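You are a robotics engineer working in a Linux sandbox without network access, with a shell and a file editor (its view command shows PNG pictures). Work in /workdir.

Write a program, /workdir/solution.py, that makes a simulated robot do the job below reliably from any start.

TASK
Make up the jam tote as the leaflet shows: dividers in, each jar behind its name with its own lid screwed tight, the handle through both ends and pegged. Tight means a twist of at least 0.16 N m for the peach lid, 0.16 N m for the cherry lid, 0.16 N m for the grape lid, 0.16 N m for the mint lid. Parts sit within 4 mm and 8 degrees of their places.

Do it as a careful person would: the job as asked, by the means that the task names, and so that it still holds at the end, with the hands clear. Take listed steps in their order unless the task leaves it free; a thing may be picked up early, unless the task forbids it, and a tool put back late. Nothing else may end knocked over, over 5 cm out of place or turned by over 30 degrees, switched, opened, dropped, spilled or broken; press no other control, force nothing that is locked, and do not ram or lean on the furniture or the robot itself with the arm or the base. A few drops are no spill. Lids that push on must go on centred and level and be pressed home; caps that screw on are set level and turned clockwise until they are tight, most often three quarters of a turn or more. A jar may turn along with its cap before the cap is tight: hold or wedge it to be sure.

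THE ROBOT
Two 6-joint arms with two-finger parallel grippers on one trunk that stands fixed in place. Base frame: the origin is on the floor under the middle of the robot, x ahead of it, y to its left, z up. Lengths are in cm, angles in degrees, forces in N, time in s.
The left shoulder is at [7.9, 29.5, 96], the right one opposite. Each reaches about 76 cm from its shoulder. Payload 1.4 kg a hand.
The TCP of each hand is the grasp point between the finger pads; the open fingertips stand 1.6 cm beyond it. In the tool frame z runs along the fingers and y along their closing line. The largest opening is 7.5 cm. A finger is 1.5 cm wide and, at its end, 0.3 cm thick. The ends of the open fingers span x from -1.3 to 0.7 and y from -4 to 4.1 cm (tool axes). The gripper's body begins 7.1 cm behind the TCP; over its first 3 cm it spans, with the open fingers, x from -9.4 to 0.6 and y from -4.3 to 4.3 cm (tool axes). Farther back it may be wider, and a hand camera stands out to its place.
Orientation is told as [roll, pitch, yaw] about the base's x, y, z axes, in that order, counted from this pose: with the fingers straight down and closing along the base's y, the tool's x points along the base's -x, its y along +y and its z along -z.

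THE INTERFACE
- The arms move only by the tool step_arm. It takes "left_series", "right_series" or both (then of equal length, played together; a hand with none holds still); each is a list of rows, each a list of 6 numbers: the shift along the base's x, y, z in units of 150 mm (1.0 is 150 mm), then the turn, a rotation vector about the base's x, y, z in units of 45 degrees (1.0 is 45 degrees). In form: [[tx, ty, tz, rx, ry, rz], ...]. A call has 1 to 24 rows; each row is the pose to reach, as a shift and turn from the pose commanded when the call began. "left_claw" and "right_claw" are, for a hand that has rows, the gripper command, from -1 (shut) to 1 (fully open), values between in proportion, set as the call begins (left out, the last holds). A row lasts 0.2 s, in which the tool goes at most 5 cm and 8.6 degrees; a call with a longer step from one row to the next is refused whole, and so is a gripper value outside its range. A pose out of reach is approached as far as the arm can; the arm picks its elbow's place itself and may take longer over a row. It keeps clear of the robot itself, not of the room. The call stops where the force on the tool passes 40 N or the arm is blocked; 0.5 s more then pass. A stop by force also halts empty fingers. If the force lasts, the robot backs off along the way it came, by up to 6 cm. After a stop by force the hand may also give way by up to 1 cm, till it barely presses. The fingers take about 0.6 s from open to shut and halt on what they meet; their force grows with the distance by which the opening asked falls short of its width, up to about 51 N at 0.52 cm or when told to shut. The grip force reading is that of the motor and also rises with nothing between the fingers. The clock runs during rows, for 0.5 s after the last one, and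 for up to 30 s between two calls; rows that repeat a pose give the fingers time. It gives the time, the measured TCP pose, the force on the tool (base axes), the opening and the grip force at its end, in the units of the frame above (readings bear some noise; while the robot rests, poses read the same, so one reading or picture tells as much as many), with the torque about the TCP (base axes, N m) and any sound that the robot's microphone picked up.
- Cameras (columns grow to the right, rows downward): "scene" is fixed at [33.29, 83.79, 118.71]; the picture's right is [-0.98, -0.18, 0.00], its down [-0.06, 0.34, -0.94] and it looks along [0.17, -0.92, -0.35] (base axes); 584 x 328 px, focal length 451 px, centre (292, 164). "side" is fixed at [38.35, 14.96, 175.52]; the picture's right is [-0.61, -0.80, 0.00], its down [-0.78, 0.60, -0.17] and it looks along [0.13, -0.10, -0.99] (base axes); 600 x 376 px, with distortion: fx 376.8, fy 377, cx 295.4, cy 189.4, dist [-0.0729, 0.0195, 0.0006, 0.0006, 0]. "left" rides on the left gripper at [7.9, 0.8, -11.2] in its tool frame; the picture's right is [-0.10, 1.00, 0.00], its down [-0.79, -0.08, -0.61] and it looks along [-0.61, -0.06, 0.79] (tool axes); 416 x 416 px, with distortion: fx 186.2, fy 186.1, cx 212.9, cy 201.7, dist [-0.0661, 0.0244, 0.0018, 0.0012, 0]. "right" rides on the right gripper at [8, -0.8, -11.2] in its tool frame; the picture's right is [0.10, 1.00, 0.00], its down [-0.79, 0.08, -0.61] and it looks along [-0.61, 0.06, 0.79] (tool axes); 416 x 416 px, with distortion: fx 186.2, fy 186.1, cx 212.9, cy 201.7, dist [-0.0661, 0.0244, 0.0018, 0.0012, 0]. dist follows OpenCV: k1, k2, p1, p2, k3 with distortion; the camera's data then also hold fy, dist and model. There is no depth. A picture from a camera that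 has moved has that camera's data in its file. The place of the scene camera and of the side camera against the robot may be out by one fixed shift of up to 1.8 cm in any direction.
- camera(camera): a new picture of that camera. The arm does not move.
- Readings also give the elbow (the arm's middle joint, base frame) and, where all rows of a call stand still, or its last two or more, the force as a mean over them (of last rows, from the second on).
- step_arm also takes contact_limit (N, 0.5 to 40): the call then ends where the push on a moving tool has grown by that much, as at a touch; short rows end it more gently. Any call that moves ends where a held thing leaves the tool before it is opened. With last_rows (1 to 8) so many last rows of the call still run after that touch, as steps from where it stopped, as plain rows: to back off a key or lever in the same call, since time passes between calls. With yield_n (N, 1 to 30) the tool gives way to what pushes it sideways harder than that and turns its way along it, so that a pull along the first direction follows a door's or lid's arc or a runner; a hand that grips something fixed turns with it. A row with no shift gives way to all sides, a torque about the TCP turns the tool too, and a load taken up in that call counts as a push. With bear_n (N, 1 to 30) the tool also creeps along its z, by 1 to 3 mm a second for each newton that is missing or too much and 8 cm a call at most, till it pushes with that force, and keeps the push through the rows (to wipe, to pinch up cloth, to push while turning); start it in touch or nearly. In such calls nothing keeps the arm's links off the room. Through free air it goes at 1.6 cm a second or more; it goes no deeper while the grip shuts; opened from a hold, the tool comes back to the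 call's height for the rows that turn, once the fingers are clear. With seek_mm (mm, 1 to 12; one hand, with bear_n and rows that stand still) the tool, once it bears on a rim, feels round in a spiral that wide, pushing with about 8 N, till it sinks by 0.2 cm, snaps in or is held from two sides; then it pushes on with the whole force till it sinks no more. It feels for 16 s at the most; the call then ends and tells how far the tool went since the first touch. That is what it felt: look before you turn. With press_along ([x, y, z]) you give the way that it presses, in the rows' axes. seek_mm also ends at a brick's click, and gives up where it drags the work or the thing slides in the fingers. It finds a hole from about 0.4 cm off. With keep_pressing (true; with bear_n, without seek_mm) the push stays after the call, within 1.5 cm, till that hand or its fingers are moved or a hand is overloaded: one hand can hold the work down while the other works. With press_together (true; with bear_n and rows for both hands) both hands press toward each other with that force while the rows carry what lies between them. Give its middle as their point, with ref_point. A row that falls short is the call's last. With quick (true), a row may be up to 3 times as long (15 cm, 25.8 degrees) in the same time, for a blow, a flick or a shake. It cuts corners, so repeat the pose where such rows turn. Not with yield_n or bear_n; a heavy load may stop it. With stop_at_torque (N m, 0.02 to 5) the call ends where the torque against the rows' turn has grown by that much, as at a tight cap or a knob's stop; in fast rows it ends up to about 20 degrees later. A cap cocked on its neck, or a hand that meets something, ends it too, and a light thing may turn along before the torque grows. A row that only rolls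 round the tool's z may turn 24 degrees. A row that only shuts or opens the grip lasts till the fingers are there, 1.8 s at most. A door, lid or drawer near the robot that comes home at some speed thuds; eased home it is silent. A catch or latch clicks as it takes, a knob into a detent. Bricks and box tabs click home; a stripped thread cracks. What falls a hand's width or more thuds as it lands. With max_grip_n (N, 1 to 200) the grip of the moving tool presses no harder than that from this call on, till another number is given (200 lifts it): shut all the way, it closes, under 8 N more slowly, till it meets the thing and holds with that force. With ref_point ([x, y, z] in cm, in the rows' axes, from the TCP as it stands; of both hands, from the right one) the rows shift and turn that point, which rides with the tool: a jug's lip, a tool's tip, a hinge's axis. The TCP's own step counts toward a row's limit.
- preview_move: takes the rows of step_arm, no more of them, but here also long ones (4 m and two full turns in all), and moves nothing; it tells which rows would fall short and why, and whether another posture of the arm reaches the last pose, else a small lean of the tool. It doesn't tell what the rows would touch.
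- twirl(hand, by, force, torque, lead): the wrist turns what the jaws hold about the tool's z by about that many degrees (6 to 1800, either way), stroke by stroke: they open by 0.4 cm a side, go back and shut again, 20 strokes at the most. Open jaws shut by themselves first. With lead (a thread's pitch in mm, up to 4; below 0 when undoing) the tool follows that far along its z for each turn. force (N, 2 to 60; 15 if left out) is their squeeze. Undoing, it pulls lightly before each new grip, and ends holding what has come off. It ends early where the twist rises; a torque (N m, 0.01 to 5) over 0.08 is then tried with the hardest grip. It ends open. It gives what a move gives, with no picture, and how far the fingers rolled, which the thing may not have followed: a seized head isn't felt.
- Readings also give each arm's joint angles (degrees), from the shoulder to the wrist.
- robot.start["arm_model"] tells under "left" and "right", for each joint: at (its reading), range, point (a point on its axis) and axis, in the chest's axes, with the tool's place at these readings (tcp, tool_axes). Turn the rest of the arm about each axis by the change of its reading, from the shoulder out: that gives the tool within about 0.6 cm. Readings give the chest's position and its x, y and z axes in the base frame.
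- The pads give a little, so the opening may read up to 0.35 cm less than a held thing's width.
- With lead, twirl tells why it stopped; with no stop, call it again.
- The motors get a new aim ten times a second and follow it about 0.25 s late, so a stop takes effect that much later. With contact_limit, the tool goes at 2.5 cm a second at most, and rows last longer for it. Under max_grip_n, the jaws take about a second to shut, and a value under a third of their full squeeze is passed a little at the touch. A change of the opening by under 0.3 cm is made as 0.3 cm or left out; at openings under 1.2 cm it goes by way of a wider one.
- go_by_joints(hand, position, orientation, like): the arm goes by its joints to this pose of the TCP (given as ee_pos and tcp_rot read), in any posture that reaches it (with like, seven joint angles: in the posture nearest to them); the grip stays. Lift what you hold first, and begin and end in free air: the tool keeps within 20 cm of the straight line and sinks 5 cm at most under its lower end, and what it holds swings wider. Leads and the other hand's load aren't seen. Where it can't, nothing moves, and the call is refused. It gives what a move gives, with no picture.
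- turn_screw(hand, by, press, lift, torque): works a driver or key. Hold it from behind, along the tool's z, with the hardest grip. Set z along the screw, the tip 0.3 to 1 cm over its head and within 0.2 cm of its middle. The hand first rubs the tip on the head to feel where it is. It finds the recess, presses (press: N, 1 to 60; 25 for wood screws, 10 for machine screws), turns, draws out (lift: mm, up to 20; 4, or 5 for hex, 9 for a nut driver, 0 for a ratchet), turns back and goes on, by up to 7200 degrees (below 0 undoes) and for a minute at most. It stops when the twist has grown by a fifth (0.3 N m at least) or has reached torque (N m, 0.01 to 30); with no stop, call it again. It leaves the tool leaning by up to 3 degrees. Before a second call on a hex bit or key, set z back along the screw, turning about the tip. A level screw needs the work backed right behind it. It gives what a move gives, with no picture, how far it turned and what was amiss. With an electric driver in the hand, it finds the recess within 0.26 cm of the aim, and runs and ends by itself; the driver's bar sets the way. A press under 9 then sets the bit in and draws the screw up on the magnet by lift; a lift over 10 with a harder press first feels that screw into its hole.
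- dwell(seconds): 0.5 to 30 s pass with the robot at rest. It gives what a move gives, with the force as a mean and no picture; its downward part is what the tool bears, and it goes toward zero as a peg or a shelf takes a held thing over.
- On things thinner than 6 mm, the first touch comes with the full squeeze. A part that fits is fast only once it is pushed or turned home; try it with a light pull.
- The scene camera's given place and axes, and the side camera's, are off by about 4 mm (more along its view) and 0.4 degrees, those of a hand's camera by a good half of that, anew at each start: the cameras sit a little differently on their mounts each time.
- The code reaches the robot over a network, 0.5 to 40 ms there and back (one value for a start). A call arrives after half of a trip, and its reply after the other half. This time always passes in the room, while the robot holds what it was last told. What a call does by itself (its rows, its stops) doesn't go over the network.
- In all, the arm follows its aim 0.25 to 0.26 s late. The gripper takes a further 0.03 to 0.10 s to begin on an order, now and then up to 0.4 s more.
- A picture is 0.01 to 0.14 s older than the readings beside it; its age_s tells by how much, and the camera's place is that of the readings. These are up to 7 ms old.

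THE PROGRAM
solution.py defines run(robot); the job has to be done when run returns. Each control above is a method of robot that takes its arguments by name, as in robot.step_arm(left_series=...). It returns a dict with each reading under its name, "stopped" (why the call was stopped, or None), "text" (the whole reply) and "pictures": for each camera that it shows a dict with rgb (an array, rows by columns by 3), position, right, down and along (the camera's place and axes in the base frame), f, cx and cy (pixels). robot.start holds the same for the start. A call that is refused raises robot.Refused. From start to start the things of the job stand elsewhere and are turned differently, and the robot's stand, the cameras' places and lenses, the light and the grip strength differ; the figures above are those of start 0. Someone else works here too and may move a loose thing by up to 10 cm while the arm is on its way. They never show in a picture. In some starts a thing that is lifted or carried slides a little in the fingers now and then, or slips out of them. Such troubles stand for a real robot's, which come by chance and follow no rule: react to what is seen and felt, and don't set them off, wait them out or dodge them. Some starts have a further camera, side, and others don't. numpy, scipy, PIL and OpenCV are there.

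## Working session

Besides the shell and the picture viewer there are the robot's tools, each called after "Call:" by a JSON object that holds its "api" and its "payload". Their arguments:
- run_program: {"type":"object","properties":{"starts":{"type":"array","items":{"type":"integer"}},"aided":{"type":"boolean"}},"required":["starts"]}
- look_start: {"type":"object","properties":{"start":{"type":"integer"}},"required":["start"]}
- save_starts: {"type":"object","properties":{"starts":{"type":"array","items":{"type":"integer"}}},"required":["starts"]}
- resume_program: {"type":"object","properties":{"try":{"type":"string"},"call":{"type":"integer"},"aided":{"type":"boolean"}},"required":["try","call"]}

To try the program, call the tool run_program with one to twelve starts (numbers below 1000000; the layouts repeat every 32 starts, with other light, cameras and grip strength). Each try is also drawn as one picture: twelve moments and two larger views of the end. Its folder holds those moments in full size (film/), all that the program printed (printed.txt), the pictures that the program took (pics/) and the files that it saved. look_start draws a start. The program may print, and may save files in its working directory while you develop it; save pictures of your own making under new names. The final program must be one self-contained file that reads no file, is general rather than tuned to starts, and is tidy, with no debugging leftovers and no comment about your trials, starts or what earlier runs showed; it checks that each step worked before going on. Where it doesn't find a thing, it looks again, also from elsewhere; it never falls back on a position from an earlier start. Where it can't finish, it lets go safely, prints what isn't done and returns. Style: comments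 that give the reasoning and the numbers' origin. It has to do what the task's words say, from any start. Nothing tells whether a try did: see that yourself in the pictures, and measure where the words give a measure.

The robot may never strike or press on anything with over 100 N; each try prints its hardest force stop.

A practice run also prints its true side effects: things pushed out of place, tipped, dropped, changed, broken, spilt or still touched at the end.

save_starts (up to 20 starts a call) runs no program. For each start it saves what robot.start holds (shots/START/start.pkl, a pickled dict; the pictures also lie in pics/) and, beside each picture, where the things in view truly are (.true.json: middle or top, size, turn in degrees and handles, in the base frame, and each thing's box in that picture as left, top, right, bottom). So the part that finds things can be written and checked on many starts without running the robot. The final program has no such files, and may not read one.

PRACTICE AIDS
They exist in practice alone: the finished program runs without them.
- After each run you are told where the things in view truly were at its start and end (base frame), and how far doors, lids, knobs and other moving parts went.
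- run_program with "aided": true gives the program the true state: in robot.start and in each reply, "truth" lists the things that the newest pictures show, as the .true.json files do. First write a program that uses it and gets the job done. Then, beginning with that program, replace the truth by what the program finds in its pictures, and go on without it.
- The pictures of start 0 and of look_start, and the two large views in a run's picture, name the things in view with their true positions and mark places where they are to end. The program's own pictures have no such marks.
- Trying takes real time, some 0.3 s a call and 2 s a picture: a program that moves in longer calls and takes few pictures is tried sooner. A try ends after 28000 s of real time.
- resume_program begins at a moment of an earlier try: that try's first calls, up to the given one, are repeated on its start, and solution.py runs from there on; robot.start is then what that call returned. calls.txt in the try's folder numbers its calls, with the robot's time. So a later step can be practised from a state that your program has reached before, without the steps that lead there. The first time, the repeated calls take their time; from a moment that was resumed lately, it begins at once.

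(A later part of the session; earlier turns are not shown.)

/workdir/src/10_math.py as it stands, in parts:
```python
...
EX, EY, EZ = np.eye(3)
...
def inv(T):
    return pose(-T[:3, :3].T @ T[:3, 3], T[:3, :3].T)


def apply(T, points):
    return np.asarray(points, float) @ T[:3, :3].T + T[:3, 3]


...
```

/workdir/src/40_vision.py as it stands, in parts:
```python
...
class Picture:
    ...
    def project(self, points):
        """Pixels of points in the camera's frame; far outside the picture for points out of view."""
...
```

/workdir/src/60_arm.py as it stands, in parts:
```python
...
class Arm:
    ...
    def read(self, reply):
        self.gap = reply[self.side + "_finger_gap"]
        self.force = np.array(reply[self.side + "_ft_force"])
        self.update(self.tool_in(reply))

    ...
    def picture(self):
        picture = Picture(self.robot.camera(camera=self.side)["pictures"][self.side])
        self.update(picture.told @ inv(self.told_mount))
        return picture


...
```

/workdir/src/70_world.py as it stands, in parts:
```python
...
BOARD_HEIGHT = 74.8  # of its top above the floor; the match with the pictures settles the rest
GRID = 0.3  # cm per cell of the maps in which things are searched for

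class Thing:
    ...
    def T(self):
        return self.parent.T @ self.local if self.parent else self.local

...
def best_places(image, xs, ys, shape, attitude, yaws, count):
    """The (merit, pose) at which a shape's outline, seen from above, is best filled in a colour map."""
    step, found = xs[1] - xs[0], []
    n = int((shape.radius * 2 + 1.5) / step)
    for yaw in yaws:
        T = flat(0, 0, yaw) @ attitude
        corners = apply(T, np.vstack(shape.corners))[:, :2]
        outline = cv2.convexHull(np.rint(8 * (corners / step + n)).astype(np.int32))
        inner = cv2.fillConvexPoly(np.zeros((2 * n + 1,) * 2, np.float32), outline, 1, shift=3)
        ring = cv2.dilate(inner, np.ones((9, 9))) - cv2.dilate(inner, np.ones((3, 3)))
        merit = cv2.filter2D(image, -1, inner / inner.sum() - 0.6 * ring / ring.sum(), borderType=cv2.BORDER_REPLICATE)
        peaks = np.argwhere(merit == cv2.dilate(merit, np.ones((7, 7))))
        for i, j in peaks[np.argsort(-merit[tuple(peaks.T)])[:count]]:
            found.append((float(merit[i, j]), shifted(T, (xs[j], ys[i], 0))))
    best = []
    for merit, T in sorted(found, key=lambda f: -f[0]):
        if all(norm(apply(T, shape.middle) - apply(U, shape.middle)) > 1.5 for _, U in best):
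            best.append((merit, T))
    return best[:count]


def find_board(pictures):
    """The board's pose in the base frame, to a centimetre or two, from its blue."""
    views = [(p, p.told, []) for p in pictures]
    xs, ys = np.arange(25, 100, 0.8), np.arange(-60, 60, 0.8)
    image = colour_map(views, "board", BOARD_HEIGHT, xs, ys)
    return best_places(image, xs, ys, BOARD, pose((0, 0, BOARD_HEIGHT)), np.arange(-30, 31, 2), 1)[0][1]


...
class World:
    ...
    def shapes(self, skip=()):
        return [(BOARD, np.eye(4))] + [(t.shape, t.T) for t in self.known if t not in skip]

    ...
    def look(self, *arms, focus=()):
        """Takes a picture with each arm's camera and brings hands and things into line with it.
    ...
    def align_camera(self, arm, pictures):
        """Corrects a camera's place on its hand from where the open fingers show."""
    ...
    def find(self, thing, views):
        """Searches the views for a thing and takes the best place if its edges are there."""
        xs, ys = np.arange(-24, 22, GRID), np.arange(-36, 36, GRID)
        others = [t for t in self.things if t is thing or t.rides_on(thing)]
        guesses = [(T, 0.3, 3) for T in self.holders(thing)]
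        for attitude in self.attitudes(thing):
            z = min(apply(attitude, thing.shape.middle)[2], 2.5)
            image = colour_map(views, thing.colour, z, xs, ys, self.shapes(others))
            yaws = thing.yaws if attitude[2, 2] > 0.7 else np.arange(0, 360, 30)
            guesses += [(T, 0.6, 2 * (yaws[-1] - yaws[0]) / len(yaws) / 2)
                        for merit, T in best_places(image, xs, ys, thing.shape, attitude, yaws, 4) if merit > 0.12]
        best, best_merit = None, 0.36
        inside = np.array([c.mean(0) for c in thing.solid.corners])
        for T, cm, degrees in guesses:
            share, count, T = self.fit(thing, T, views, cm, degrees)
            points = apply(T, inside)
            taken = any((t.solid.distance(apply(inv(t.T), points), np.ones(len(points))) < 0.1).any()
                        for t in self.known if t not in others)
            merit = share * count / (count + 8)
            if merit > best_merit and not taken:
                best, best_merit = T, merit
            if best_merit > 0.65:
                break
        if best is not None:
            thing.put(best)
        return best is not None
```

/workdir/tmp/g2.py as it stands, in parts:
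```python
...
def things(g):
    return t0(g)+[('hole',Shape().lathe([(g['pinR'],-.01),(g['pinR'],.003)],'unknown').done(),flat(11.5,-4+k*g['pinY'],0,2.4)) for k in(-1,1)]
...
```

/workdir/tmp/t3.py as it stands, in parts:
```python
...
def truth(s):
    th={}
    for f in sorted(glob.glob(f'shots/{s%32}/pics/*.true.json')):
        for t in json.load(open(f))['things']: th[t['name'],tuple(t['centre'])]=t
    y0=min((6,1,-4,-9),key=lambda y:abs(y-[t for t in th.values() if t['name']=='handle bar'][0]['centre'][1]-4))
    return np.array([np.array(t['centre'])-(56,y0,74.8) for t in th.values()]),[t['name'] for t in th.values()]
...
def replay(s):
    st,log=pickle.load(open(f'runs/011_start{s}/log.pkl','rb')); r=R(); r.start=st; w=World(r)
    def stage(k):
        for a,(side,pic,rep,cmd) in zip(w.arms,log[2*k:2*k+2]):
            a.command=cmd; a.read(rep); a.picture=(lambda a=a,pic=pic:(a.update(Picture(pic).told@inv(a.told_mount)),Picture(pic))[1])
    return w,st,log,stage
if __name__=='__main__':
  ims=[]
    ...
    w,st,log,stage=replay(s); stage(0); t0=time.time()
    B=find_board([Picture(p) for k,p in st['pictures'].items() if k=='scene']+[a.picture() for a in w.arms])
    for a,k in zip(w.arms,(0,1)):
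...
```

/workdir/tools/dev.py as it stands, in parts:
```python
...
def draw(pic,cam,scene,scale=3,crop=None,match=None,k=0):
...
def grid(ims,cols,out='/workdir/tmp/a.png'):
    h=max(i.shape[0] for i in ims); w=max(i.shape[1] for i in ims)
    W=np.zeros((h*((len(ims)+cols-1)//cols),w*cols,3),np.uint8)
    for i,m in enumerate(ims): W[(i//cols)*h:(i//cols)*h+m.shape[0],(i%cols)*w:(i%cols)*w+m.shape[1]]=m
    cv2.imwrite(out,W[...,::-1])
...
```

View /workdir/tmp/a.png

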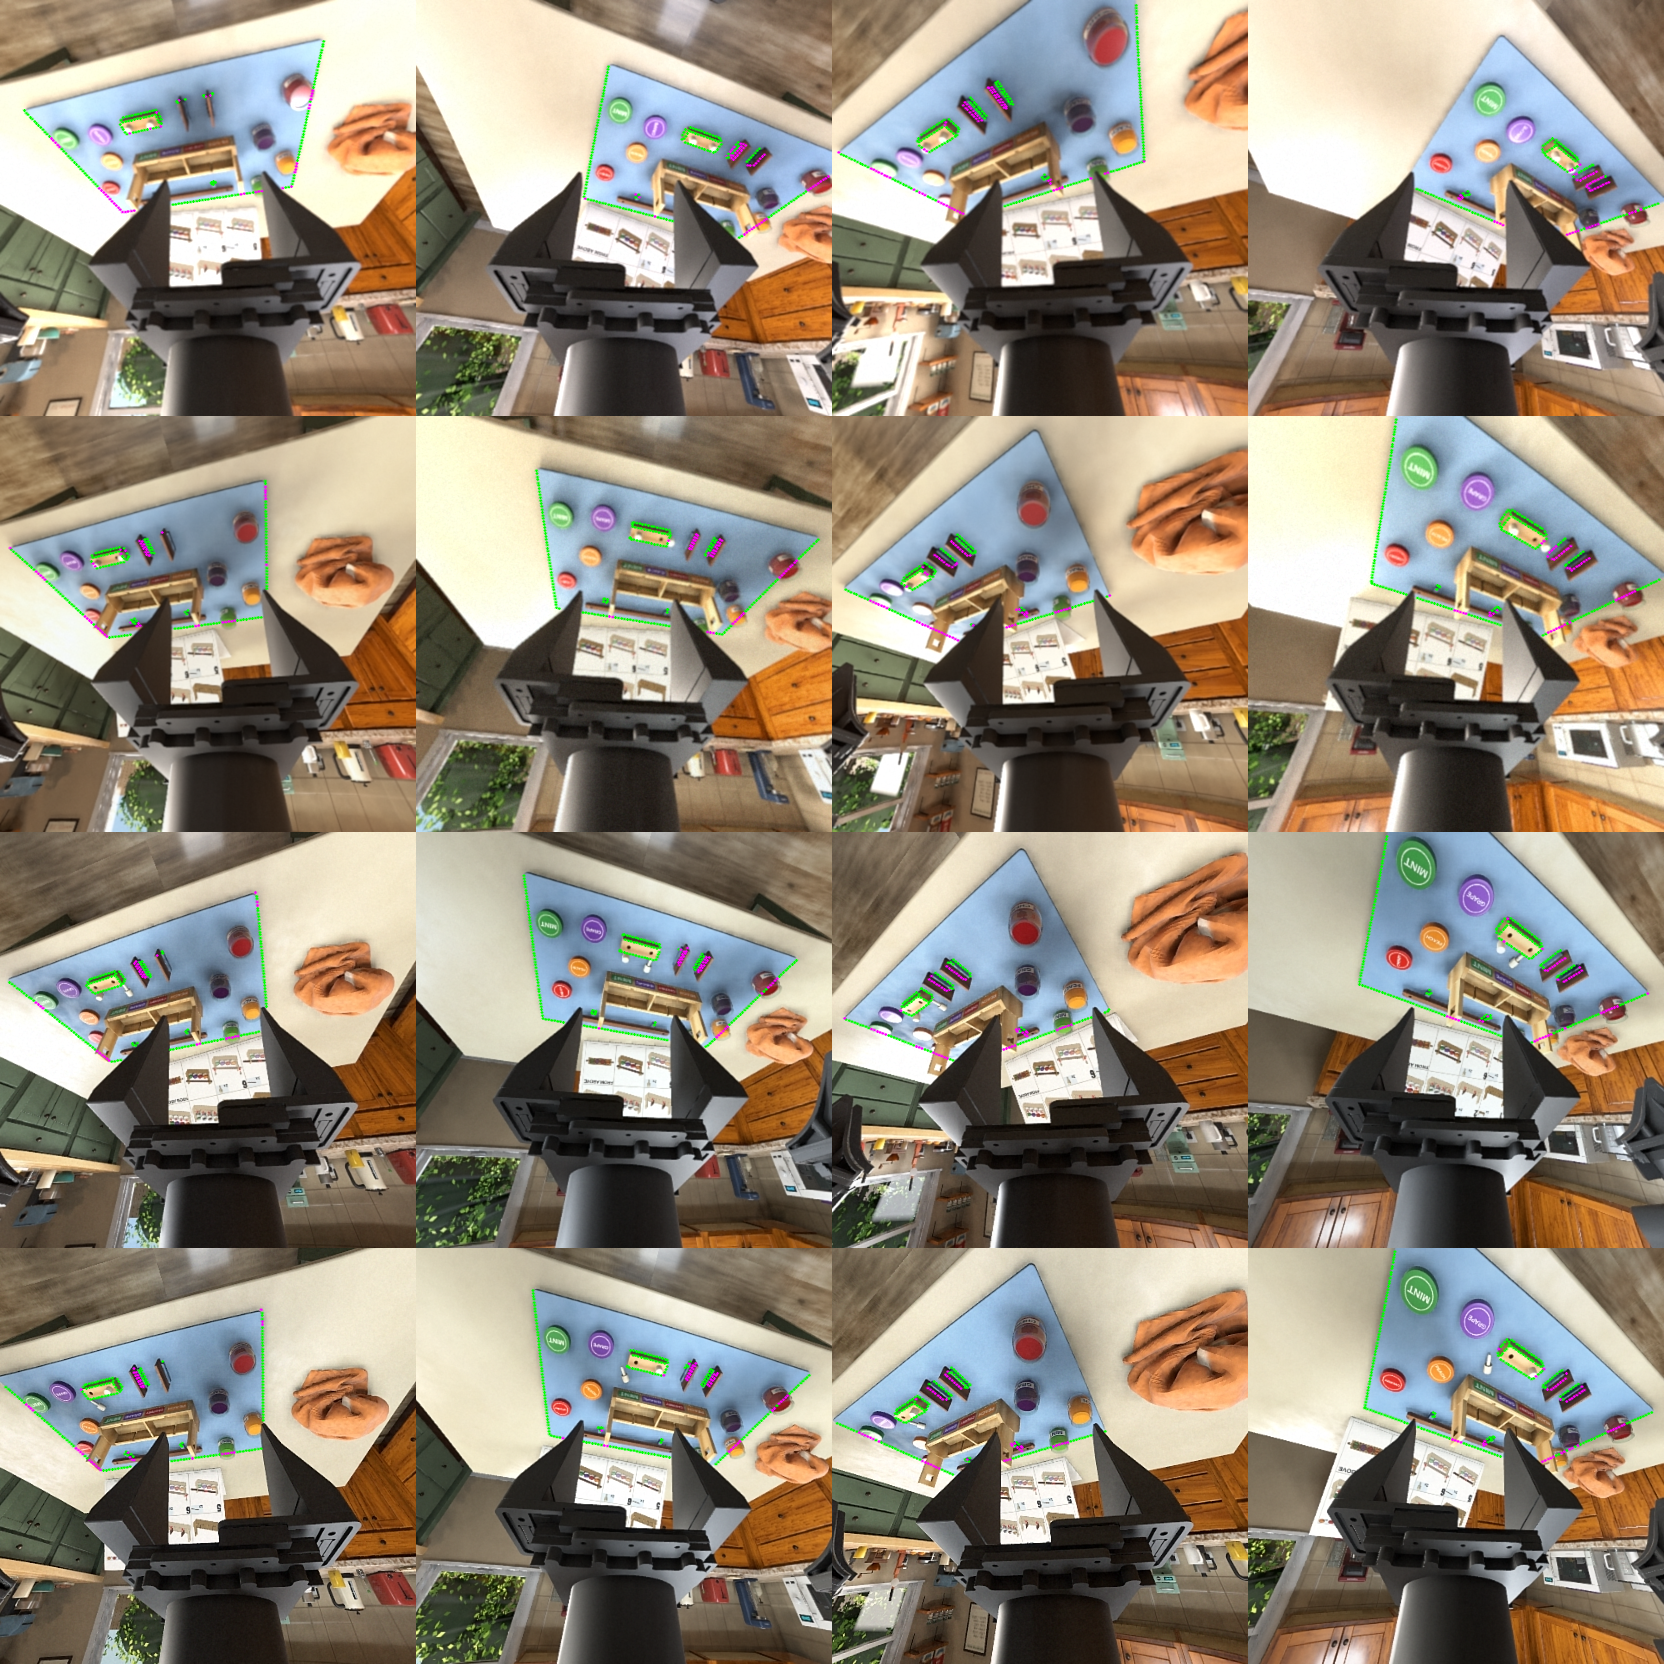

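```bash
cd /workdir && python3 - <<'EOF'
p='/workdir/src/70_world.py'; s=open(p).read()
s=s.replace("0.6 * ring / ring.sum()","0.9 * ring / ring.sum()")
s=s.replace("z = min(apply(attitude, thing.shape.middle)[2], 2.5)","z = min(apply(attitude, thing.shape.middle + EZ * (thing in self.pegs))[2], 2.6)")
s=s.replace("            merit = share * count / (count + 8)\n","            merit = share * count / (count + 8)\n            if DEBUG: print('      ',thing.name,apply(T,thing.shape.middle),T[:3,2],'%.2f %d'%(share,count),taken)\n")
s=s.replace("GRID = 0.3","DEBUG = False\nGRID = 0.3")
open(p,'w').write(s)
EOF
cat > tmp/t4.py <<'EOF'
exec(open('/workdir/tmp/t3.py').read().split("if __name__")[0])
ims=[]
for s in map(int,sys.argv[1:]):
    w,st,log,stage=replay(s); stage(0); DEBUG=False
    B=find_board([Picture(p) for k,p in st['pictures'].items() if k=='scene']+[a.picture() for a in w.arms])
    for a,k in zip(w.arms,(0,1)):
        a.base=inv(B); w.align_camera(a,[Picture(l[1]) for l in log[k::2]])
    for k in range(2):
        stage(k)
        for a in w.arms: w.look(a)
    for t in w.things[:-2]: w.find(t,w.views[-4:])
    stage(2); w.look(w.right); DEBUG=True
    P,N=truth(s); print(s,[p for p,n in zip(P,N) if 'peg' in n])
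    for t in w.pegs: print(w.find(t,w.views[-5:]))
    pic,cam,h=w.views[-1]; c=pic.project(apply(inv(cam),(-9,-6,1))).astype(int); ims.append(draw(pic,cam,w.shapes(),4,(max(0,c[0]-60),max(0,c[1]-45),c[0]+60,c[1]+45)))
grid(ims,3)
EOF
OMP_NUM_THREADS=1 python3 tmp/t4.py 4 9 11 18 21
```

```text
4 [array([-10.8,  -2.1,   1.8]), array([-10.5,  -8.2,   1.8])]
       peg [-11.02  -3.49   1.81] [-0.03  0.02  1.  ] 0.36 55 False
       peg [-10.5   -8.19   1.81] [ 0.03 -0.02  1.  ] 0.87 63 False
True
       peg [-11.02  -3.49   1.81] [-0.03  0.02  1.  ] 0.36 55 False
       peg [-10.49  -8.22   1.81] [ 0.03 -0.01  1.  ] 0.87 41 True
       peg [-10.74  -2.11   1.62] [0.05 0.02 1.  ] 0.77 60 False
True
9 [array([-7.3, -3.1,  0.6]), array([-8.8, -8.3,  1.8])]
       peg [-10.98  -3.97   1.81] [-0.01  0.    1.  ] 0.28 62 False
       peg [-10.22  -8.15   1.82] [0.01 0.01 1.  ] 0.31 61 False
       peg [-8.69 -8.33  1.63] [0.03 0.01 1.  ] 0.76 61 False
True
       peg [-10.97  -3.77   1.81] [-0.03 -0.    1.  ] 0.28 61 False
       peg [-10.26  -8.43   1.82] [ 0.01 -0.03  1.  ] 0.29 53 False
       peg [-0.58  3.55  1.61] [-0.01  0.01  1.  ] 0.29 29 False
       peg [-0.77 -2.21  1.61] [-0.  0.  1.] 0.20 12 False
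       peg [-2.49 -6.89  1.61] [-0.06  0.01  1.  ] 0.00 0 True
       peg [-0.16  7.32  1.61] [-0.    0.01  1.  ] 0.16 26 False
       peg [-7.41 -3.02  0.65] [ 1.   -0.07 -0.  ] 0.76 56 False
True
11 [array([-10.5,  -3.8,   1.8]), array([-7. , -9.7,  0.6])]
       peg [-10.49  -3.81   1.81] [-0.01  0.02  1.  ] 0.83 67 False
True
       peg [-10.49  -3.83   1.81] [0.01 0.01 1.  ] 0.90 45 True
       peg [-10.74  -8.37   1.81] [-0.03 -0.01  1.  ] 0.23 63 False
       peg [-0.45 -2.09  1.62] [0.01 0.01 1.  ] 0.40 17 False
       peg [-11.28  -3.83   1.62] [0.02 0.   1.  ] 0.30 25 False
       peg [-1.03  2.99  1.61] [-0.02  0.    1.  ] 0.30 30 False
       peg [ 8.08 24.3   1.62] [-0. -0.  1.] 0.25 10 False
       peg [-7.06 -9.74  0.65] [ 0.85  0.52 -0.  ] 0.76 55 False
True
18 [array([-8.9, -4.2,  1.8]), array([-10.5,  -8.2,   1.8])]
       peg [-10.97  -3.93   1.81] [-0.02 -0.03  1.  ] 0.30 59 False
       peg [-10.48  -8.2    1.81] [0.03 0.   1.  ] 0.84 66 False
True
       peg [-10.97  -3.93   1.81] [-0.02 -0.03  1.  ] 0.30 59 False
       peg [-10.48  -8.2    1.81] [0.03 0.01 1.  ] 0.89 37 True
       peg [-8.81 -4.16  1.62] [ 0.04 -0.03  1.  ] 0.77 55 False
True
21 [array([-9. , -2.6,  1.8]), array([-10.5,  -8.2,   1.8])]
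       peg [-10.56  -3.44   1.82] [-0.03  0.03  1.  ] 0.27 63 False
       peg [-10.52  -8.23   1.81] [0.06 0.   1.  ] 0.85 68 False
True
       peg [-10.56  -3.44   1.82] [-0.03  0.03  1.  ] 0.27 63 False
       peg [-10.53  -8.26   1.81] [ 0.04 -0.02  1.  ] 0.85 38 True
       peg [-8.99 -2.63  1.63] [0.06 0.04 1.  ] 0.78 63 False
True
```

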